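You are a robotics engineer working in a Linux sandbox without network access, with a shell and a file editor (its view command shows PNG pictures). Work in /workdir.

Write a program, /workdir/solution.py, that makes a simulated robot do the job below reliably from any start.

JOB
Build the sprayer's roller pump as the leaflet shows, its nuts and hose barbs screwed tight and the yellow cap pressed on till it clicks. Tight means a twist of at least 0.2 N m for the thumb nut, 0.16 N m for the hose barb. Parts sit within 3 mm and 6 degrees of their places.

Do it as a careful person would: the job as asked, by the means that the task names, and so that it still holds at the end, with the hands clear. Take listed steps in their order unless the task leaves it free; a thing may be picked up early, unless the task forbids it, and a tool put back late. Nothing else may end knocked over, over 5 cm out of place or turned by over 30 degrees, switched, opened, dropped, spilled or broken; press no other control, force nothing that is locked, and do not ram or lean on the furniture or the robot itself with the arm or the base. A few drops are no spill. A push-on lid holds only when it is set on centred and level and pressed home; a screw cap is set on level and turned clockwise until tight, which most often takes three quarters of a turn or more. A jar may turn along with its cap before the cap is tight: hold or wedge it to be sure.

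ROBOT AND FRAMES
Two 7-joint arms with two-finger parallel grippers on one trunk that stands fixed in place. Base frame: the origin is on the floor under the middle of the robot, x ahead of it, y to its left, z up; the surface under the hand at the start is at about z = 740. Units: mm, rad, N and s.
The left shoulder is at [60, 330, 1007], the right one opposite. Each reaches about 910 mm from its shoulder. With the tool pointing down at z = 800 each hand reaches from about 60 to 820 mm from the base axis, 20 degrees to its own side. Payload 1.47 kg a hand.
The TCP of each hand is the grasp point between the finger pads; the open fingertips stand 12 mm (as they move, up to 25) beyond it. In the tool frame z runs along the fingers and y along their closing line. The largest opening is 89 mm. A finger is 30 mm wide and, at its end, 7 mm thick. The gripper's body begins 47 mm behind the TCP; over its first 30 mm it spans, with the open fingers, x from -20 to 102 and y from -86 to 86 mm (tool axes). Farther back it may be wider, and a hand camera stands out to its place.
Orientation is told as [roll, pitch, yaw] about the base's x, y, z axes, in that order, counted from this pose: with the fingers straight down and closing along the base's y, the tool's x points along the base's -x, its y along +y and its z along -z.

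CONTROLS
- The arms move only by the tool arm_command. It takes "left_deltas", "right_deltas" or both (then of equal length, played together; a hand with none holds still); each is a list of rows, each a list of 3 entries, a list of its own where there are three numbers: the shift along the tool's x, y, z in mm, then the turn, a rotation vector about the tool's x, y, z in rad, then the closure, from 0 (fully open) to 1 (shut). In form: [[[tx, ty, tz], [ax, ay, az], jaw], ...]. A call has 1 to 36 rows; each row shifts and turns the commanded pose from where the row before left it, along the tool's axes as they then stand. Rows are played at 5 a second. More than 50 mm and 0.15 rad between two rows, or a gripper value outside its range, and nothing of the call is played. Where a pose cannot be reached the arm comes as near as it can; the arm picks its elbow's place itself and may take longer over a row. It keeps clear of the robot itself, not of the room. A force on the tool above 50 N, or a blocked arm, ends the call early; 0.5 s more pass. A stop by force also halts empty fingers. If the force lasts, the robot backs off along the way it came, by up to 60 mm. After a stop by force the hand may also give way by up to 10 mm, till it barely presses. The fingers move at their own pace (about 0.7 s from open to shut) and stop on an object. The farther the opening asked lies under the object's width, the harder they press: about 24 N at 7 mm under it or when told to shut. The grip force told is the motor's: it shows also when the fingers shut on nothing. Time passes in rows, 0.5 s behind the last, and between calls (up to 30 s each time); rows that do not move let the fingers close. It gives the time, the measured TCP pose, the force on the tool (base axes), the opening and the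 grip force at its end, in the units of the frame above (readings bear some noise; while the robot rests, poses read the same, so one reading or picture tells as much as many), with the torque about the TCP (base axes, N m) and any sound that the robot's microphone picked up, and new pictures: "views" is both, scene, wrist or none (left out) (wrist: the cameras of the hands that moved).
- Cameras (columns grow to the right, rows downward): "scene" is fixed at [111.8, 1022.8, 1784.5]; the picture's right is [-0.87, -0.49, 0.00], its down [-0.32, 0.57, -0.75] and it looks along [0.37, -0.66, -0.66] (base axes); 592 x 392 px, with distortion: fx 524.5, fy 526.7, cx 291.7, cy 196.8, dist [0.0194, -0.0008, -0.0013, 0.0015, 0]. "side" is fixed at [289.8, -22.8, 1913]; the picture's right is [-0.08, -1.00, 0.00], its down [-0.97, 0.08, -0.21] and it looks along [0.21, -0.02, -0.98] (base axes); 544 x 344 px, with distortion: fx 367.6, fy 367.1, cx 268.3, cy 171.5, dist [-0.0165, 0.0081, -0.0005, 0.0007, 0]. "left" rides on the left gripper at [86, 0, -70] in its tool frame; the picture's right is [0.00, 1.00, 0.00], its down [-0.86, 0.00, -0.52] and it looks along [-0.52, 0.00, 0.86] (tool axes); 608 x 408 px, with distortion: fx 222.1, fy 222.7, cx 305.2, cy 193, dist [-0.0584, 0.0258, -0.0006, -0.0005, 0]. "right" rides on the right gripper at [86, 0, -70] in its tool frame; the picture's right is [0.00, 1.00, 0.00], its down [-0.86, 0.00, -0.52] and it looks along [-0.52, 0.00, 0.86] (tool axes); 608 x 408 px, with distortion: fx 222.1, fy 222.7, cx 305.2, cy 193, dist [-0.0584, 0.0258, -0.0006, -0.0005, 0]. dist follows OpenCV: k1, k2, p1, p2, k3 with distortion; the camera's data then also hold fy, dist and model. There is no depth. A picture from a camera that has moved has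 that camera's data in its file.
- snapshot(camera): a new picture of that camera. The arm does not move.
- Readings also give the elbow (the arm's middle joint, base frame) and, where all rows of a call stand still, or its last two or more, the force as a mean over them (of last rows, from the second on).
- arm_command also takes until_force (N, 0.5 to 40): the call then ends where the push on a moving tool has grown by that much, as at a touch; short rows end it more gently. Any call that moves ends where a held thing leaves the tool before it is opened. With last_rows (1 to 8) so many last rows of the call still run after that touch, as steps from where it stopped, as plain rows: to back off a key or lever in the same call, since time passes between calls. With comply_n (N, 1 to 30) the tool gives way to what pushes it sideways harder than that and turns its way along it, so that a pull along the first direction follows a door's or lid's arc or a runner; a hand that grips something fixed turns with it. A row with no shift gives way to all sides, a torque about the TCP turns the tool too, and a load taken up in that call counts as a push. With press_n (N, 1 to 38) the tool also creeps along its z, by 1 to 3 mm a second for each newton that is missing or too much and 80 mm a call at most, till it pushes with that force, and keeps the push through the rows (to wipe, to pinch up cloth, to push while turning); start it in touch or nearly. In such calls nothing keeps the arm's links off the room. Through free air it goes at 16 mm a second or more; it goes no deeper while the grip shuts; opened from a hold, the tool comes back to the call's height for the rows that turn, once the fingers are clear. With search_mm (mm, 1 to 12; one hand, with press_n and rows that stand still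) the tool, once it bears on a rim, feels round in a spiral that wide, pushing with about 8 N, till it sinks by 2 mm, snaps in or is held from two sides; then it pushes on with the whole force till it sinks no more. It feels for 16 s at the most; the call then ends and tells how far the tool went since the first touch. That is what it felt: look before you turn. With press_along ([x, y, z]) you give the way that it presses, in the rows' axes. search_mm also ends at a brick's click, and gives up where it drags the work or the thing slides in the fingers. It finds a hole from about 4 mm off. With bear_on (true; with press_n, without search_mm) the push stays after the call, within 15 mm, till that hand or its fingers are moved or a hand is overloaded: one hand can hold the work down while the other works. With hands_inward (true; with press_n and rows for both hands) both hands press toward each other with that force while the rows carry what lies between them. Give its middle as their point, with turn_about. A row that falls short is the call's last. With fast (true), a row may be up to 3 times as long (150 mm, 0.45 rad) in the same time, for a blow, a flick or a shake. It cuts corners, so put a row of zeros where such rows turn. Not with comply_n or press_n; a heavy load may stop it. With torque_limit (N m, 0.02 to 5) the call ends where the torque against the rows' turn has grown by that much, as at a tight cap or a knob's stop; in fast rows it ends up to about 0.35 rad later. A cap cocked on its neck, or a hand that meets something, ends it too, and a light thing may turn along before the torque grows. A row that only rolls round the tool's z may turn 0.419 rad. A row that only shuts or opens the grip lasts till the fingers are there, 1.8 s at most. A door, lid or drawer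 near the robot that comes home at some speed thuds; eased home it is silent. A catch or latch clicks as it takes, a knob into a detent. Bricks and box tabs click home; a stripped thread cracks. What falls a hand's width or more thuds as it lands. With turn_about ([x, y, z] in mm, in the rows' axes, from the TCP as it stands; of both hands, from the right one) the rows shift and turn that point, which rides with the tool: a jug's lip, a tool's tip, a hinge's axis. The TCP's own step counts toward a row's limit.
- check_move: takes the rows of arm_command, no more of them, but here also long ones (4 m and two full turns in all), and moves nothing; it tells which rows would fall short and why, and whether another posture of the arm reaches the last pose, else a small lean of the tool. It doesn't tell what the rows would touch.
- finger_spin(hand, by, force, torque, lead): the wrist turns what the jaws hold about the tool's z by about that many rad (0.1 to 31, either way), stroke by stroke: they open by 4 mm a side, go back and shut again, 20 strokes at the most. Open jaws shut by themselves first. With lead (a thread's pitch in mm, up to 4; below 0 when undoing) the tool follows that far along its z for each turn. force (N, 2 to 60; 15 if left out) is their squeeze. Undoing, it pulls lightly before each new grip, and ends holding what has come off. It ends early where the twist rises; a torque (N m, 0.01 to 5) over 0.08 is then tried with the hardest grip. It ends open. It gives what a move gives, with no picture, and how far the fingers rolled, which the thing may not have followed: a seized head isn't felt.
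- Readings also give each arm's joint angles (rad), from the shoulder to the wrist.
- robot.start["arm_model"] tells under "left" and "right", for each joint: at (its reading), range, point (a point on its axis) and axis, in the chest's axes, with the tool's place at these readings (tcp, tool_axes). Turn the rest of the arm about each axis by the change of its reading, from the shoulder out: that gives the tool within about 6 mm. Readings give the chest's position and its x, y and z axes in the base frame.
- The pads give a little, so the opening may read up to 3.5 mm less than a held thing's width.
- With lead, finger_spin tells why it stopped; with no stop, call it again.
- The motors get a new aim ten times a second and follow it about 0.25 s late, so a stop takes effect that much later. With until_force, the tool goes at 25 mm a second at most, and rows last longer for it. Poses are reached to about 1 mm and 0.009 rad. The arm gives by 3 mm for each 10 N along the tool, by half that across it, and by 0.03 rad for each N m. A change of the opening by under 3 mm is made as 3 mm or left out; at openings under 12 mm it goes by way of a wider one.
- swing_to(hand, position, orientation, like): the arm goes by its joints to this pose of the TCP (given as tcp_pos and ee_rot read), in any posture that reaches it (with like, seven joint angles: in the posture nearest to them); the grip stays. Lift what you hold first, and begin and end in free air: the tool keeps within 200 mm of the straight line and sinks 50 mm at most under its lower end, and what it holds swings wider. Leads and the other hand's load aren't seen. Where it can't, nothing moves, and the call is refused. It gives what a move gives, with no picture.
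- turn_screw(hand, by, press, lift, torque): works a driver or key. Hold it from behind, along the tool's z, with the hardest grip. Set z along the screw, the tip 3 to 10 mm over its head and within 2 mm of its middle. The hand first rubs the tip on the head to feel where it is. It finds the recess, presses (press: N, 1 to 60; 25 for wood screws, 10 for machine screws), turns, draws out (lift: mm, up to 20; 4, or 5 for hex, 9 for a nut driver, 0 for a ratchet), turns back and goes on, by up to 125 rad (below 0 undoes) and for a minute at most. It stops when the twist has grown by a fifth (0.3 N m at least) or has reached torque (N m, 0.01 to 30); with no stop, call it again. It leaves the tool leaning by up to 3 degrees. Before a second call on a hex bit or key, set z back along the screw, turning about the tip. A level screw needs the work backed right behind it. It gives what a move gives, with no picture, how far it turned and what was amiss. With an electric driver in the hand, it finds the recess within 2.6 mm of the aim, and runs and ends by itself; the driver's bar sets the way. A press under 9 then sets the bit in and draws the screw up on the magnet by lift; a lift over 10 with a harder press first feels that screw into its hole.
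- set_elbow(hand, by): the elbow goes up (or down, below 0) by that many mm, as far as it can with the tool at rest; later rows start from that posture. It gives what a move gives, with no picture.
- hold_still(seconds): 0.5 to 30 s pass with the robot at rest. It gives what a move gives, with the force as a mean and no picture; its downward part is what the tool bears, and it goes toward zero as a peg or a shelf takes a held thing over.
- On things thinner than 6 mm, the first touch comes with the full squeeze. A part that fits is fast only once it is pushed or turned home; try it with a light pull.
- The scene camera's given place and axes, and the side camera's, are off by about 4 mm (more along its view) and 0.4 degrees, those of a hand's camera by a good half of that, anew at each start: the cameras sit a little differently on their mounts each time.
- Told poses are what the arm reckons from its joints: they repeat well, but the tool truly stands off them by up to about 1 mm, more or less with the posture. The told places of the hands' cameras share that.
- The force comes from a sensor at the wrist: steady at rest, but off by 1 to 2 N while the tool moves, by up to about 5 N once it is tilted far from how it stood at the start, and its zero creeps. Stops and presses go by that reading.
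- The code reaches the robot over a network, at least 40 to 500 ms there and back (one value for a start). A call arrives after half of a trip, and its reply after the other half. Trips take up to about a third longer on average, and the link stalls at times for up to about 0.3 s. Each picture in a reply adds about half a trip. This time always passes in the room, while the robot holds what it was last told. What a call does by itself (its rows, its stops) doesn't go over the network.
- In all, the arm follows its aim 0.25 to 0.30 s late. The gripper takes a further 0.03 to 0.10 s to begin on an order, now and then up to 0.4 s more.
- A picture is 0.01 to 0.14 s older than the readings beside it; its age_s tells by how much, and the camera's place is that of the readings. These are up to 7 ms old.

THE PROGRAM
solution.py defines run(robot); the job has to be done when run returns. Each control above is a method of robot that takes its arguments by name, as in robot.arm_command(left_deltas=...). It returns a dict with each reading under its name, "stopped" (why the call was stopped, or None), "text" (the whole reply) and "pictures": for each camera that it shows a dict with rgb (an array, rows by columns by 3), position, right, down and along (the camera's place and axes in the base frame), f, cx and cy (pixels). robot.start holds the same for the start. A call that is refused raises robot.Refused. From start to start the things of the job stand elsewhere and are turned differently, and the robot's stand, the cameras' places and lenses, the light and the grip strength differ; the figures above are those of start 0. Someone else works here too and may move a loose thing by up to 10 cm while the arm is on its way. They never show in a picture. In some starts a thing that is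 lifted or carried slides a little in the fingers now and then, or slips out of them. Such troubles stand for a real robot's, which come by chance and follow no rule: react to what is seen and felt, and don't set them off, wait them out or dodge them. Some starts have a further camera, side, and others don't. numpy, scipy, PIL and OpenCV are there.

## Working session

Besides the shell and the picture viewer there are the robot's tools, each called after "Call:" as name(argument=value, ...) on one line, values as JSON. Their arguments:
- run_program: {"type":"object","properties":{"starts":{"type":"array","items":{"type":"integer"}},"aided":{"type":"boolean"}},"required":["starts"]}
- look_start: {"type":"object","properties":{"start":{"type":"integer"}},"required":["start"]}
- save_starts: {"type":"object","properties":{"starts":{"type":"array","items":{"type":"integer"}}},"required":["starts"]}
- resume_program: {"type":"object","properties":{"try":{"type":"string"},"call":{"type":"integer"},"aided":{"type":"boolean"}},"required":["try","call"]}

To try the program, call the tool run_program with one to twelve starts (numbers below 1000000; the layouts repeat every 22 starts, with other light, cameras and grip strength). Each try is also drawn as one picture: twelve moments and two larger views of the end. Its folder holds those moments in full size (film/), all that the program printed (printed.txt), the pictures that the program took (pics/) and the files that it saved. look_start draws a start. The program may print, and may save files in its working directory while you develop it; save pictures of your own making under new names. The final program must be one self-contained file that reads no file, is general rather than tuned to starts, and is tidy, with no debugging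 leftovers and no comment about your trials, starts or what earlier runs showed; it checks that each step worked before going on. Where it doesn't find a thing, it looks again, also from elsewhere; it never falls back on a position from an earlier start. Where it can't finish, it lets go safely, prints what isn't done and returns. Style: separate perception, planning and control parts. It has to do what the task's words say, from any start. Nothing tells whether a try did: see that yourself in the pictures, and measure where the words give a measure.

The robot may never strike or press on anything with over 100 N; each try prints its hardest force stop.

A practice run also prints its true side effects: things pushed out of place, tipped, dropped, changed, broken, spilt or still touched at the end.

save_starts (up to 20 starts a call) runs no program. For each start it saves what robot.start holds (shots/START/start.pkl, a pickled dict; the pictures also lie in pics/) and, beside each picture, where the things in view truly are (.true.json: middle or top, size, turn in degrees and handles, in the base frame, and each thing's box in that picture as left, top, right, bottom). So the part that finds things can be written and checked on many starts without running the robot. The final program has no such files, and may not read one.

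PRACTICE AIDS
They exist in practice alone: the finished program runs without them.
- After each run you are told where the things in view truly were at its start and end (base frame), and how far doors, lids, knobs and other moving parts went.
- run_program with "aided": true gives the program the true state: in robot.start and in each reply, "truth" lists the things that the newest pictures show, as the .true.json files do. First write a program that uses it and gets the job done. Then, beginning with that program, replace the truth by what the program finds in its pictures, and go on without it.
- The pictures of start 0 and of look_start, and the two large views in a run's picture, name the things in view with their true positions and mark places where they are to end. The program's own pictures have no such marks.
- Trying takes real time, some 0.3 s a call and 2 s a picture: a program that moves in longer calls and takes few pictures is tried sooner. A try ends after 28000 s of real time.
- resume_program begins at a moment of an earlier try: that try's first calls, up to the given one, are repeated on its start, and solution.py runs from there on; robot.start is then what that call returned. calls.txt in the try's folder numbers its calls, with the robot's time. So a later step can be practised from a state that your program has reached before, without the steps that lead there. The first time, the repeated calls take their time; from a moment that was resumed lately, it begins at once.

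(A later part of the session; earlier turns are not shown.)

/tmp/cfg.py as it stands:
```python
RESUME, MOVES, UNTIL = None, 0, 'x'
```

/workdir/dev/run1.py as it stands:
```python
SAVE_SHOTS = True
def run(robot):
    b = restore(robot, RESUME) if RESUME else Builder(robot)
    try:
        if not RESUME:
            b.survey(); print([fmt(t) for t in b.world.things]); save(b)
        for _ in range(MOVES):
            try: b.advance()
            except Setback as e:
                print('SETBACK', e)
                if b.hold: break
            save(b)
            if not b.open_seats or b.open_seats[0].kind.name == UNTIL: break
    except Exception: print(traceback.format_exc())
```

Call:
run_program(starts=[1,2,4,7,9,11,12,13,16,17,18,20])

```text
start 1: the program ran to its end; ended at 62 s after 42 calls; force stops 0; side effects: none; picture: runs/016_start1/film.png
truly, at the start (base frame, mm): slotted rotor middle [726.0, 124.0, 795.0], turned -98.0 degrees; pump roller middle [388.0, 46.0, 762.0], turned 23.0 degrees; pump roller middle [465.0, -301.0, 762.0], turned -54.0 degrees; pump roller middle [442.0, -37.0, 762.0], turned -46.0 degrees; pump roller middle [738.0, -176.0, 762.0], turned 15.0 degrees; pump roller middle [467.0, 5.0, 762.0], turned 58.0 degrees; pump roller middle [675.0, -222.0, 762.0], turned 102.0 degrees; pump roller middle [352.0, -16.0, 762.0], turned -25.0 degrees; pump roller middle [417.0, -151.0, 762.0], turned 38.0 degrees; end plate middle [613.0, 466.0, 752.0], turned 66.0 degrees; shaft seal middle [474.0, 115.0, 744.0], turned 65.0 degrees; pump bearing middle [721.0, 324.0, 745.0], turned 177.0 degrees; thumb nut middle [748.0, 265.0, 751.0], turned 43.0 degrees; thumb nut middle [422.0, -239.0, 751.0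], turned 135.0 degrees; thumb nut middle [754.0, -7.0, 751.0], turned -147.0 degrees; thumb nut middle [684.0, -148.0, 751.0], turned -8.0 degrees
truly, at the end (base frame, mm): slotted rotor middle [726.0, 124.0, 795.0], turned -98.0 degrees; pump roller middle [388.0, 46.0, 762.0], turned 23.0 degrees; pump roller middle [465.0, -301.0, 762.0], turned -54.0 degrees; pump roller middle [442.0, -37.0, 762.0], turned -46.0 degrees; pump roller middle [738.0, -176.0, 762.0], turned 15.0 degrees; pump roller middle [467.0, 5.0, 762.0], turned 58.0 degrees; pump roller middle [675.0, -222.0, 762.0], turned 102.0 degrees; pump roller middle [352.0, -16.0, 762.0], turned -25.0 degrees; pump roller middle [417.0, -151.0, 762.0], turned 38.0 degrees; end plate middle [613.0, 466.0, 752.0], turned 66.0 degrees; shaft seal middle [474.0, 115.0, 744.0], turned 65.0 degrees; pump bearing middle [721.0, 324.0, 745.0], turned 177.0 degrees; thumb nut middle [748.0, 265.0, 751.0], turned 43.0 degrees; thumb nut middle [422.0, -239.0, 751.0], turned 135.0 degrees; thumb nut middle [754.0, -7.0, 751.0], turned -147.0 degrees; thumb nut middle [684.0, -148.0, 751.0], turned -8.0 degrees

start 2: the program ran to its end; ended at 66 s after 42 calls; force stops 0; side effects: none; picture: runs/016_start2/film.png
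truly, at the start (base frame, mm): slotted rotor middle [700.0, 205.0, 795.0], turned -78.0 degrees; pump roller middle [483.0, 38.0, 762.0], turned 95.0 degrees; pump roller middle [426.0, -331.0, 762.0], turned -58.0 degrees; pump roller middle [771.0, -225.0, 762.0], turned -70.0 degrees; pump roller middle [764.0, -175.0, 762.0], turned 13.0 degrees; pump roller middle [817.0, -198.0, 762.0], turned -168.0 degrees; pump roller middle [719.0, -41.0, 762.0], turned 45.0 degrees; pump roller middle [501.0, -30.0, 762.0], turned 50.0 degrees; pump roller middle [672.0, -76.0, 762.0], turned 63.0 degrees; end plate middle [379.0, 414.0, 752.0], turned -157.0 degrees; shaft seal middle [685.0, 323.0, 744.0], turned -137.0 degrees; pump bearing middle [591.0, 449.0, 745.0], turned -114.0 degrees; thumb nut middle [421.0, 116.0, 751.0], turned -128.0 degrees; thumb nut middle [369.0, -94.0, 751.0], turned -160.0 degrees; thumb nut middle [600.0, -331.0, 751.0], turned -8.0 degrees; thumb nut middle [724.0, 83.0, 751.0], turned 140.0 degrees
truly, at the end (base frame, mm): slotted rotor middle [700.0, 205.0, 795.0], turned -78.0 degrees; pump roller middle [483.0, 38.0, 762.0], turned 95.0 degrees; pump roller middle [426.0, -331.0, 762.0], turned -58.0 degrees; pump roller middle [771.0, -225.0, 762.0], turned -70.0 degrees; pump roller middle [764.0, -175.0, 762.0], turned 13.0 degrees; pump roller middle [817.0, -198.0, 762.0], turned -168.0 degrees; pump roller middle [719.0, -41.0, 762.0], turned 45.0 degrees; pump roller middle [501.0, -30.0, 762.0], turned 50.0 degrees; pump roller middle [672.0, -76.0, 762.0], turned 63.0 degrees; end plate middle [379.0, 414.0, 752.0], turned -157.0 degrees; shaft seal middle [685.0, 323.0, 744.0], turned -137.0 degrees; pump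 bearing middle [591.0, 449.0, 745.0], turned -114.0 degrees; thumb nut middle [421.0, 116.0, 751.0], turned -128.0 degrees; thumb nut middle [369.0, -94.0, 751.0], turned -160.0 degrees; thumb nut middle [600.0, -331.0, 751.0], turned -8.0 degrees; thumb nut middle [724.0, 83.0, 751.0], turned 140.0 degrees

start 4: the program ran to its end; ended at 60 s after 42 calls; force stops 0; side effects: none; picture: runs/016_start4/film.png
truly, at the start (base frame, mm): slotted rotor middle [454.0, 77.0, 795.0], turned -22.0 degrees; pump roller middle [697.0, -206.0, 762.0], turned 97.0 degrees; pump roller middle [454.0, -204.0, 762.0], turned -78.0 degrees; pump roller middle [729.0, -280.0, 762.0], turned 67.0 degrees; pump roller middle [450.0, -65.0, 762.0], turned -66.0 degrees; pump roller middle [521.0, -120.0, 762.0], turned 17.0 degrees; pump roller middle [756.0, -173.0, 762.0], turned 147.0 degrees; pump roller middle [477.0, -359.0, 762.0], turned -16.0 degrees; pump roller middle [522.0, -256.0, 762.0], turned 127.0 degrees; end plate middle [521.0, 393.0, 752.0], turned -55.0 degrees; shaft seal middle [862.0, 350.0, 744.0], turned -99.0 degrees; pump bearing middle [771.0, 296.0, 745.0], turned 76.0 degrees; thumb nut middle [593.0, -454.0, 751.0], turned 91.0 degrees; thumb nut middle [762.0, -429.0, 751.0], turned -63.0 degrees; thumb nut middle [406.0, -286.0, 751.0], turned -156.0 degrees; thumb nut middle [773.0, 39.0, 751.0], turned 31.0 degrees
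truly, at the end (base frame, mm): slotted rotor middle [454.0, 77.0, 795.0], turned -22.0 degrees; pump roller middle [697.0, -206.0, 762.0], turned 97.0 degrees; pump roller middle [454.0, -204.0, 762.0], turned -78.0 degrees; pump roller middle [729.0, -280.0, 762.0], turned 67.0 degrees; pump roller middle [450.0, -65.0, 762.0], turned -66.0 degrees; pump roller middle [521.0, -120.0, 762.0], turned 17.0 degrees; pump roller middle [756.0, -173.0, 762.0], turned 147.0 degrees; pump roller middle [477.0, -359.0, 762.0], turned -16.0 degrees; pump roller middle [522.0, -256.0, 762.0], turned 127.0 degrees; end plate middle [521.0, 393.0, 752.0], turned -55.0 degrees; shaft seal middle [862.0, 350.0, 744.0], turned -99.0 degrees; pump bearing middle [771.0, 296.0, 745.0], turned 76.0 degrees; thumb nut middle [593.0, -454.0, 751.0], turned 91.0 degrees; thumb nut middle [762.0, -429.0, 751.0], turned -63.0 degrees; thumb nut middle [406.0, -286.0, 751.0], turned -156.0 degrees; thumb nut middle [773.0, 39.0, 751.0], turned 31.0 degrees

start 7: the program ran to its end; ended at 70 s after 42 calls; force stops 0; side effects: none; picture: runs/016_start7/film.png
truly, at the start (base frame, mm): slotted rotor middle [700.0, -99.0, 795.0], turned -80.0 degrees; pump roller middle [696.0, -416.0, 762.0], turned -122.0 degrees; pump roller middle [401.0, 4.0, 762.0], turned 105.0 degrees; pump roller middle [676.0, -312.0, 762.0], turned 6.0 degrees; pump roller middle [708.0, -203.0, 762.0], turned 124.0 degrees; pump roller middle [556.0, -399.0, 762.0], turned -68.0 degrees; pump roller middle [645.0, -182.0, 762.0], turned 160.0 degrees; pump roller middle [800.0, -302.0, 762.0], turned -13.0 degrees; pump roller middle [358.0, -232.0, 762.0], turned 28.0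 degrees; end plate middle [728.0, 310.0, 752.0], turned -15.0 degrees; shaft seal middle [466.0, 363.0, 744.0], turned 129.0 degrees; pump bearing middle [446.0, 261.0, 745.0], turned -66.0 degrees; thumb nut middle [489.0, -46.0, 751.0], turned 170.0 degrees; thumb nut middle [688.0, -261.0, 751.0], turned 55.0 degrees; thumb nut middle [737.0, -285.0, 751.0], turned -5.0 degrees; thumb nut middle [783.0, -346.0, 751.0], turned -90.0 degrees
truly, at the end (base frame, mm): slotted rotor middle [700.0, -99.0, 795.0], turned -80.0 degrees; pump roller middle [696.0, -416.0, 762.0], turned -122.0 degrees; pump roller middle [401.0, 4.0, 762.0], turned 105.0 degrees; pump roller middle [676.0, -312.0, 762.0], turned 6.0 degrees; pump roller middle [708.0, -203.0, 762.0], turned 124.0 degrees; pump roller middle [556.0, -399.0, 762.0], turned -68.0 degrees; pump roller middle [645.0, -182.0, 762.0], turned 160.0 degrees; pump roller middle [800.0, -302.0, 762.0], turned -13.0 degrees; pump roller middle [358.0, -232.0, 762.0], turned 28.0 degrees; end plate middle [728.0, 310.0, 752.0], turned -15.0 degrees; shaft seal middle [466.0, 363.0, 744.0], turned 129.0 degrees; pump bearing middle [446.0, 261.0, 745.0], turned -66.0 degrees; thumb nut middle [489.0, -46.0, 751.0], turned 170.0 degrees; thumb nut middle [688.0, -261.0, 751.0], turned 55.0 degrees; thumb nut middle [737.0, -285.0, 751.0], turned -5.0 degrees; thumb nut middle [783.0, -346.0, 751.0], turned -90.0 degrees

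start 9: the program ran to its end; ended at 75 s after 42 calls; force stops 0; side effects: none; picture: runs/016_start9/film.png
truly, at the start (base frame, mm): slotted rotor middle [674.0, 255.0, 795.0], turned 180.0 degrees; pump roller middle [478.0, -190.0, 762.0], turned -93.0 degrees; pump roller middle [481.0, 228.0, 762.0], turned 28.0 degrees; pump roller middle [759.0, 135.0, 762.0], turned -112.0 degrees; pump roller middle [668.0, -237.0, 762.0], turned 6.0 degrees; pump roller middle [541.0, -284.0, 762.0], turned 137.0 degrees; pump roller middle [766.0, -253.0, 762.0], turned -154.0 degrees; pump roller middle [612.0, -376.0, 762.0], turned -101.0 degrees; pump roller middle [751.0, 55.0, 762.0], turned 87.0 degrees; end plate middle [588.0, 565.0, 752.0], turned -36.0 degrees; shaft seal middle [431.0, 368.0, 744.0], turned 40.0 degrees; pump bearing middle [781.0, 387.0, 745.0], turned -39.0 degrees; thumb nut middle [672.0, -83.0, 751.0], turned 7.0 degrees; thumb nut middle [472.0, 21.0, 751.0], turned -168.0 degrees; thumb nut middle [383.0, 22.0, 751.0], turned -94.0 degrees; thumb nut middle [692.0, -35.0, 751.0], turned -162.0 degrees
truly, at the end (base frame, mm): slotted rotor middle [674.0, 255.0, 795.0], turned 180.0 degrees; pump roller middle [478.0, -190.0, 762.0], turned -93.0 degrees; pump roller middle [481.0, 228.0, 762.0], turned 28.0 degrees; pump roller middle [759.0, 135.0, 762.0], turned -112.0 degrees; pump roller middle [668.0, -237.0, 762.0], turned 6.0 degrees; pump roller middle [541.0, -284.0, 762.0], turned 137.0 degrees; pump roller middle [766.0, -253.0, 762.0], turned -154.0 degrees; pump roller middle [612.0, -376.0, 762.0], turned -101.0 degrees; pump roller middle [751.0, 55.0, 762.0], turned 87.0 degrees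; end plate middle [588.0, 565.0, 752.0], turned -36.0 degrees; shaft seal middle [431.0, 368.0, 744.0], turned 40.0 degrees; pump bearing middle [781.0, 387.0, 745.0], turned -39.0 degrees; thumb nut middle [672.0, -83.0, 751.0], turned 7.0 degrees; thumb nut middle [472.0, 21.0, 751.0], turned -168.0 degrees; thumb nut middle [383.0, 22.0, 751.0], turned -94.0 degrees; thumb nut middle [692.0, -35.0, 751.0], turned -162.0 degrees

start 11: the program ran to its end; ended at 58 s after 42 calls; force stops 0; side effects: none; picture: runs/016_start11/film.png
truly, at the start (base frame, mm): slotted rotor middle [408.0, 56.0, 795.0], turned 170.0 degrees; pump roller middle [381.0, -137.0, 762.0], turned 93.0 degrees; pump roller middle [651.0, -213.0, 762.0], turned 156.0 degrees; pump roller middle [756.0, 26.0, 762.0], turned -62.0 degrees; pump roller middle [624.0, -68.0, 762.0], turned 100.0 degrees; pump roller middle [628.0, -286.0, 762.0], turned -92.0 degrees; pump roller middle [746.0, -16.0, 762.0], turned -46.0 degrees; pump roller middle [736.0, -86.0, 762.0], turned -170.0 degrees; pump roller middle [665.0, -122.0, 762.0], turned 178.0 degrees; end plate middle [599.0, 473.0, 752.0], turned -96.0 degrees; shaft seal middle [675.0, 302.0, 744.0], turned -88.0 degrees; pump bearing middle [843.0, 400.0, 745.0], turned -132.0 degrees; thumb nut middle [734.0, 219.0, 751.0], turned 160.0 degrees; thumb nut middle [392.0, -200.0, 751.0], turned 133.0 degrees; thumb nut middle [449.0, -220.0, 751.0], turned 133.0 degrees; thumb nut middle [779.0, -237.0, 751.0], turned -2.0 degrees
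truly, at the end (base frame, mm): slotted rotor middle [408.0, 56.0, 795.0], turned 170.0 degrees; pump roller middle [381.0, -137.0, 762.0], turned 93.0 degrees; pump roller middle [651.0, -213.0, 762.0], turned 156.0 degrees; pump roller middle [756.0, 26.0, 762.0], turned -62.0 degrees; pump roller middle [624.0, -68.0, 762.0], turned 100.0 degrees; pump roller middle [628.0, -286.0, 762.0], turned -92.0 degrees; pump roller middle [746.0, -16.0, 762.0], turned -46.0 degrees; pump roller middle [736.0, -86.0, 762.0], turned -170.0 degrees; pump roller middle [665.0, -122.0, 762.0], turned 178.0 degrees; end plate middle [599.0, 473.0, 752.0], turned -96.0 degrees; shaft seal middle [675.0, 302.0, 744.0], turned -88.0 degrees; pump bearing middle [843.0, 400.0, 745.0], turned -132.0 degrees; thumb nut middle [734.0, 219.0, 751.0], turned 160.0 degrees; thumb nut middle [392.0, -200.0, 751.0], turned 133.0 degrees; thumb nut middle [449.0, -220.0, 751.0], turned 133.0 degrees; thumb nut middle [779.0, -237.0, 751.0], turned -2.0 degrees

start 12: the program ran to its end; ended at 59 s after 42 calls; force stops 0; side effects: none; picture: runs/016_start12/film.png
truly, at the start (base frame, mm): slotted rotor middle [357.0, 215.0, 792.0], turned 103.0 degrees; pump roller middle [729.0, 146.0, 762.0], turned -25.0 degrees; pump roller middle [395.0, -123.0, 762.0], turned 24.0 degrees; pump roller middle [484.0, -341.0, 762.0], turned 11.0 degrees; pump roller middle [476.0, -24.0, 762.0], turned -81.0 degrees; pump roller middle [598.0, -407.0, 762.0], turned 68.0 degrees; pump roller middle [732.0, -29.0, 762.0], turned 161.0 degrees; pump roller middle [780.0, -139.0, 762.0], turned 178.0 degrees; pump roller middle [724.0, -289.0, 762.0], turned 110.0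 degrees; end plate middle [711.0, 579.0, 752.0], turned -20.0 degrees; shaft seal middle [733.0, 260.0, 744.0], turned -172.0 degrees; pump bearing middle [620.0, 316.0, 745.0], turned 38.0 degrees; thumb nut middle [747.0, 86.0, 751.0], turned -7.0 degrees; thumb nut middle [451.0, 98.0, 751.0], turned -168.0 degrees; thumb nut middle [574.0, -324.0, 751.0], turned 71.0 degrees; thumb nut middle [693.0, -138.0, 751.0], turned 10.0 degrees
truly, at the end (base frame, mm): slotted rotor middle [357.0, 215.0, 792.0], turned 103.0 degrees; pump roller middle [729.0, 146.0, 762.0], turned -25.0 degrees; pump roller middle [395.0, -123.0, 762.0], turned 24.0 degrees; pump roller middle [484.0, -341.0, 762.0], turned 11.0 degrees; pump roller middle [476.0, -24.0, 762.0], turned -81.0 degrees; pump roller middle [598.0, -407.0, 762.0], turned 68.0 degrees; pump roller middle [732.0, -29.0, 762.0], turned 161.0 degrees; pump roller middle [780.0, -139.0, 762.0], turned 178.0 degrees; pump roller middle [724.0, -289.0, 762.0], turned 110.0 degrees; end plate middle [711.0, 579.0, 752.0], turned -20.0 degrees; shaft seal middle [733.0, 260.0, 744.0], turned -172.0 degrees; pump bearing middle [620.0, 316.0, 745.0], turned 38.0 degrees; thumb nut middle [747.0, 86.0, 751.0], turned -7.0 degrees; thumb nut middle [451.0, 98.0, 751.0], turned -168.0 degrees; thumb nut middle [574.0, -324.0, 751.0], turned 71.0 degrees; thumb nut middle [693.0, -138.0, 751.0], turned 10.0 degrees

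start 13: the program ran to its end; ended at 70 s after 42 calls; force stops 0; side effects: none; picture: runs/016_start13/film.png
truly, at the start (base frame, mm): slotted rotor middle [687.0, 336.0, 795.0], turned 27.0 degrees; pump roller middle [493.0, -32.0, 762.0], turned -166.0 degrees; pump roller middle [476.0, 72.0, 762.0], turned 149.0 degrees; pump roller middle [423.0, -57.0, 762.0], turned 16.0 degrees; pump roller middle [740.0, -233.0, 762.0], turned 92.0 degrees; pump roller middle [692.0, -201.0, 762.0], turned 82.0 degrees; pump roller middle [415.0, 117.0, 762.0], turned -114.0 degrees; pump roller middle [380.0, -295.0, 762.0], turned -123.0 degrees; pump roller middle [561.0, -325.0, 762.0], turned -168.0 degrees; end plate middle [625.0, 543.0, 752.0], turned 68.0 degrees; shaft seal middle [750.0, 224.0, 744.0], turned -80.0 degrees; pump bearing middle [458.0, 322.0, 745.0], turned -32.0 degrees; thumb nut middle [731.0, -40.0, 751.0], turned -143.0 degrees; thumb nut middle [654.0, -334.0, 751.0], turned 11.0 degrees; thumb nut middle [444.0, -148.0, 751.0], turned -82.0 degrees; thumb nut middle [673.0, -143.0, 751.0], turned -177.0 degrees
truly, at the end (base frame, mm): slotted rotor middle [687.0, 336.0, 795.0], turned 27.0 degrees; pump roller middle [493.0, -32.0, 762.0], turned -166.0 degrees; pump roller middle [476.0, 72.0, 762.0], turned 149.0 degrees; pump roller middle [423.0, -57.0, 762.0], turned 16.0 degrees; pump roller middle [740.0, -233.0, 762.0], turned 92.0 degrees; pump roller middle [692.0, -201.0, 762.0], turned 82.0 degrees; pump roller middle [415.0, 117.0, 762.0], turned -114.0 degrees; pump roller middle [380.0, -295.0, 762.0], turned -123.0 degrees; pump roller middle [561.0, -325.0, 762.0], turned -168.0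 degrees; end plate middle [625.0, 543.0, 752.0], turned 68.0 degrees; shaft seal middle [750.0, 224.0, 744.0], turned -80.0 degrees; pump bearing middle [458.0, 322.0, 745.0], turned -32.0 degrees; thumb nut middle [731.0, -40.0, 751.0], turned -143.0 degrees; thumb nut middle [654.0, -334.0, 751.0], turned 11.0 degrees; thumb nut middle [444.0, -148.0, 751.0], turned -82.0 degrees; thumb nut middle [673.0, -143.0, 751.0], turned -177.0 degrees

start 16: the program ran to its end; ended at 66 s after 42 calls; force stops 0; side effects: none; picture: runs/016_start16/film.png
truly, at the start (base frame, mm): slotted rotor middle [716.0, 203.0, 795.0], turned -86.0 degrees; pump roller middle [684.0, -81.0, 762.0], turned 86.0 degrees; pump roller middle [605.0, -323.0, 762.0], turned 33.0 degrees; pump roller middle [355.0, -200.0, 762.0], turned -75.0 degrees; pump roller middle [724.0, -17.0, 762.0], turned -67.0 degrees; pump roller middle [644.0, -68.0, 762.0], turned 88.0 degrees; pump roller middle [711.0, 34.0, 762.0], turned 160.0 degrees; pump roller middle [461.0, -25.0, 762.0], turned -80.0 degrees; pump roller middle [732.0, -176.0, 762.0], turned -133.0 degrees; end plate middle [626.0, 559.0, 752.0], turned 133.0 degrees; shaft seal middle [725.0, 176.0, 744.0], turned 69.0 degrees; pump bearing middle [658.0, 373.0, 745.0], turned -160.0 degrees; thumb nut middle [417.0, 160.0, 751.0], turned -26.0 degrees; thumb nut middle [488.0, 185.0, 751.0], turned 109.0 degrees; thumb nut middle [396.0, -281.0, 751.0], turned -21.0 degrees; thumb nut middle [467.0, -70.0, 751.0], turned 116.0 degrees
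truly, at the end (base frame, mm): slotted rotor middle [716.0, 203.0, 795.0], turned -86.0 degrees; pump roller middle [684.0, -81.0, 762.0], turned 86.0 degrees; pump roller middle [605.0, -323.0, 762.0], turned 33.0 degrees; pump roller middle [355.0, -200.0, 762.0], turned -75.0 degrees; pump roller middle [724.0, -17.0, 762.0], turned -67.0 degrees; pump roller middle [644.0, -68.0, 762.0], turned 88.0 degrees; pump roller middle [711.0, 34.0, 762.0], turned 160.0 degrees; pump roller middle [461.0, -25.0, 762.0], turned -80.0 degrees; pump roller middle [732.0, -176.0, 762.0], turned -133.0 degrees; end plate middle [626.0, 559.0, 752.0], turned 133.0 degrees; shaft seal middle [725.0, 176.0, 744.0], turned 69.0 degrees; pump bearing middle [658.0, 373.0, 745.0], turned -160.0 degrees; thumb nut middle [417.0, 160.0, 751.0], turned -26.0 degrees; thumb nut middle [488.0, 185.0, 751.0], turned 109.0 degrees; thumb nut middle [396.0, -281.0, 751.0], turned -21.0 degrees; thumb nut middle [467.0, -70.0, 751.0], turned 116.0 degrees

start 17: the program ran to its end; ended at 64 s after 42 calls; force stops 0; side effects: none; picture: runs/016_start17/film.png
truly, at the start (base frame, mm): slotted rotor middle [695.0, 317.0, 795.0], turned -76.0 degrees; pump roller middle [446.0, 134.0, 762.0], turned 107.0 degrees; pump roller middle [462.0, -31.0, 762.0], turned -174.0 degrees; pump roller middle [774.0, -34.0, 762.0], turned -93.0 degrees; pump roller middle [356.0, -136.0, 762.0], turned 97.0 degrees; pump roller middle [410.0, -205.0, 762.0], turned 82.0 degrees; pump roller middle [786.0, -154.0, 762.0], turned -22.0 degrees; pump roller middle [712.0, -13.0, 762.0], turned -99.0 degrees; pump roller middle [757.0, -211.0, 762.0], turned 47.0 degrees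; end plate middle [612.0, 602.0, 752.0], turned 102.0 degrees; shaft seal middle [503.0, 462.0, 744.0], turned -52.0 degrees; pump bearing middle [451.0, 213.0, 745.0], turned -127.0 degrees; thumb nut middle [412.0, 45.0, 751.0], turned 35.0 degrees; thumb nut middle [661.0, -290.0, 751.0], turned 160.0 degrees; thumb nut middle [738.0, 67.0, 751.0], turned 157.0 degrees; thumb nut middle [647.0, -51.0, 751.0], turned -179.0 degrees
truly, at the end (base frame, mm): slotted rotor middle [695.0, 317.0, 795.0], turned -76.0 degrees; pump roller middle [446.0, 134.0, 762.0], turned 107.0 degrees; pump roller middle [462.0, -31.0, 762.0], turned -174.0 degrees; pump roller middle [774.0, -34.0, 762.0], turned -93.0 degrees; pump roller middle [356.0, -136.0, 762.0], turned 97.0 degrees; pump roller middle [410.0, -205.0, 762.0], turned 82.0 degrees; pump roller middle [786.0, -154.0, 762.0], turned -22.0 degrees; pump roller middle [712.0, -13.0, 762.0], turned -99.0 degrees; pump roller middle [757.0, -211.0, 762.0], turned 47.0 degrees; end plate middle [612.0, 602.0, 752.0], turned 102.0 degrees; shaft seal middle [503.0, 462.0, 744.0], turned -52.0 degrees; pump bearing middle [451.0, 213.0, 745.0], turned -127.0 degrees; thumb nut middle [412.0, 45.0, 751.0], turned 35.0 degrees; thumb nut middle [661.0, -290.0, 751.0], turned 160.0 degrees; thumb nut middle [738.0, 67.0, 751.0], turned 157.0 degrees; thumb nut middle [647.0, -51.0, 751.0], turned -179.0 degrees

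start 18: the program ran to its end; ended at 73 s after 42 calls; force stops 0; side effects: none; picture: runs/016_start18/film.png
truly, at the start (base frame, mm): slotted rotor middle [662.0, 296.0, 795.0], turned 116.0 degrees; pump roller middle [718.0, -18.0, 762.0], turned 6.0 degrees; pump roller middle [446.0, 12.0, 762.0], turned -148.0 degrees; pump roller middle [489.0, -32.0, 762.0], turned 91.0 degrees; pump roller middle [412.0, -136.0, 762.0], turned 147.0 degrees; pump roller middle [466.0, -107.0, 762.0], turned -129.0 degrees; pump roller middle [759.0, -200.0, 762.0], turned 107.0 degrees; pump roller middle [669.0, -452.0, 762.0], turned 118.0 degrees; pump roller middle [459.0, -194.0, 762.0], turned 45.0 degrees; end plate middle [409.0, 454.0, 752.0], turned -79.0 degrees; shaft seal middle [482.0, 75.0, 744.0], turned 82.0 degrees; pump bearing middle [423.0, 189.0, 745.0], turned 14.0 degrees; thumb nut middle [732.0, 123.0, 751.0], turned -137.0 degrees; thumb nut middle [743.0, -98.0, 751.0], turned -163.0 degrees; thumb nut middle [415.0, -51.0, 751.0], turned 93.0 degrees; thumb nut middle [376.0, -217.0, 751.0], turned -139.0 degrees
truly, at the end (base frame, mm): slotted rotor middle [662.0, 296.0, 795.0], turned 116.0 degrees; pump roller middle [718.0, -18.0, 762.0], turned 6.0 degrees; pump roller middle [446.0, 12.0, 762.0], turned -148.0 degrees; pump roller middle [489.0, -32.0, 762.0], turned 91.0 degrees; pump roller middle [412.0, -136.0, 762.0], turned 147.0 degrees; pump roller middle [466.0, -107.0, 762.0], turned -129.0 degrees; pump roller middle [759.0, -200.0, 762.0], turned 107.0 degrees; pump roller middle [669.0, -452.0, 762.0], turned 118.0 degrees; pump roller middle [459.0, -194.0, 762.0], turned 45.0 degrees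; end plate middle [409.0, 454.0, 752.0], turned -79.0 degrees; shaft seal middle [482.0, 75.0, 744.0], turned 82.0 degrees; pump bearing middle [423.0, 189.0, 745.0], turned 14.0 degrees; thumb nut middle [732.0, 123.0, 751.0], turned -137.0 degrees; thumb nut middle [743.0, -98.0, 751.0], turned -163.0 degrees; thumb nut middle [415.0, -51.0, 751.0], turned 93.0 degrees; thumb nut middle [376.0, -217.0, 751.0], turned -139.0 degrees

start 20: the program ran to its end; ended at 20 s after 14 calls; force stops 0; side effects: none; picture: runs/016_start20/film.png
truly, at the start (base frame, mm): slotted rotor middle [457.0, 214.0, 795.0], turned 82.0 degrees; pump roller middle [782.0, -43.0, 762.0], turned -110.0 degrees; pump roller middle [816.0, -122.0, 762.0], turned -2.0 degrees; pump roller middle [502.0, -220.0, 762.0], turned 94.0 degrees; pump roller middle [445.0, -197.0, 762.0], turned -97.0 degrees; pump roller middle [772.0, -146.0, 762.0], turned -69.0 degrees; pump roller middle [411.0, 76.0, 762.0], turned -10.0 degrees; pump roller middle [496.0, 56.0, 762.0], turned 99.0 degrees; pump roller middle [724.0, -69.0, 762.0], turned 19.0 degrees; end plate middle [423.0, 604.0, 752.0], turned -143.0 degrees; shaft seal middle [840.0, 534.0, 744.0], turned 57.0 degrees; pump bearing middle [677.0, 593.0, 745.0], turned 65.0 degrees; thumb nut middle [691.0, 217.0, 751.0], turned 107.0 degrees; thumb nut middle [642.0, -177.0, 751.0], turned -112.0 degrees; thumb nut middle [745.0, 246.0, 751.0], turned -129.0 degrees; thumb nut middle [651.0, 3.0, 751.0], turned 154.0 degrees
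truly, at the end (base frame, mm): slotted rotor middle [457.0, 214.0, 795.0], turned 82.0 degrees; pump roller middle [782.0, -43.0, 762.0], turned -110.0 degrees; pump roller middle [816.0, -122.0, 762.0], turned -2.0 degrees; pump roller middle [502.0, -220.0, 762.0], turned 94.0 degrees; pump roller middle [445.0, -197.0, 762.0], turned -97.0 degrees; pump roller middle [772.0, -146.0, 762.0], turned -69.0 degrees; pump roller middle [411.0, 76.0, 762.0], turned -10.0 degrees; pump roller middle [496.0, 56.0, 762.0], turned 99.0 degrees; pump roller middle [724.0, -69.0, 762.0], turned 19.0 degrees; end plate middle [423.0, 604.0, 752.0], turned -143.0 degrees; shaft seal middle [840.0, 534.0, 744.0], turned 57.0 degrees; pump bearing middle [677.0, 593.0, 745.0], turned 65.0 degrees; thumb nut middle [691.0, 217.0, 751.0], turned 107.0 degrees; thumb nut middle [642.0, -177.0, 751.0], turned -112.0 degrees; thumb nut middle [745.0, 246.0, 751.0], turned -129.0 degrees; thumb nut middle [651.0, 3.0, 751.0], turned 154.0 degrees
```

```bash
cd /workdir; ls; ls src dev; wc -l src/*; cat dev/build.sh dev/mk.sh; cat runs/016_start20/log.txt | cut -c1-300 | tail -20
```

```text
dev
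pics
runs
shots
solution.py
src
start0
truths.txt
dev:
base0.py
build.sh
collect.py
hook.py
kin0.py
m_grip.py
m_parts.py
m_parts2.py
m_pump.py
mk.sh
off.py
run1.py
sh.py
t_plan.py
t_world.py
truth.py
vis0.py
x1.py
x2.py
x3.py
x4.py

src:
00_head.py
10_geom.py
12_parts.py
14_kinds.py
20_view.py
25_world.py
30_plan.py
40_control.py
50_job.py
   16 src/00_head.py
  270 src/10_geom.py
  138 src/12_parts.py
   96 src/14_kinds.py
  369 src/20_view.py
   69 src/25_world.py
  332 src/30_plan.py
  146 src/40_control.py
  186 src/50_job.py
 1622 total
#!/bin/bash
# usage: build.sh [extra dev files...]
cd /workdir; cat src/*.py "$@" > solution.py; python -m py_compile solution.py && rm -rf __pycache__; wc -l solution.py
#!/bin/bash
# usage: mk.sh RESUME MOVES UNTIL [runfile]
cd /workdir; r=None; [ "$1" != "-" ] && r="'/workdir/runs/$1.pkl'"
echo "RESUME, MOVES, UNTIL = $r, $2, '$3'" > /tmp/cfg.py
dev/build.sh dev/hook.py /tmp/cfg.py ${4:-dev/run1.py}
10 r swing   t17 [690.1  95.7 960. ] F [0.  0.3 0. ] w 88.8  
12 r swing   t20 [555.9  73.6 960.5] F [ 0.1  0.3 -0.2] w 88.8  
14 REFUSED swing_to was refused: it found no way there; nothing moved {'hand': 'right', 'position': [606.0555038618411, 203.01839468102517, 895.2184143969882], 'orientation': [0.0, 0.0, 1.5586924017478627], 'like': [0.7735759030706398, 1.0913725192810415, 0.0, 0.6, -3.7397338221407446e-05, 1.4411107
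Traceback (most recent call last):
  File "solution.py", line 1687, in run
    b.survey(); print([fmt(t) for t in b.world.things]); save(b)
    ~~~~~~~~^^
  File "solution.py", line 1508, in survey
    arm.swing(tool_pose(pump.pose[:3, 3] + 155 * Z, bearing + (quarter + 2.5) * np.pi / 2))
    ~~~~~~~~~^^^^^^^^^^^^^^^^^^^^^^^^^^^^^^^^^^^^^^^^^^^^^^^^^^^^^^^^^^^^^^^^^^^^^^^^^^^^^^
  File "solution.py", line 1393, in swing
    reply = self.rig.call('swing_to', hand=self.hand, position=goal[:3, 3].tolist(),
  File "solution.py", line 1649, in call
    try: r = _call(self, control, **a)
             ~~~~~^^^^^^^^^^^^^^^^^^^^
  File "solution.py", line 1322, in call
    raise Setback(f'{control} was refused: {refusal}') from None
<run_path>.Setback: swing_to was refused: it found no way there; nothing moved
```

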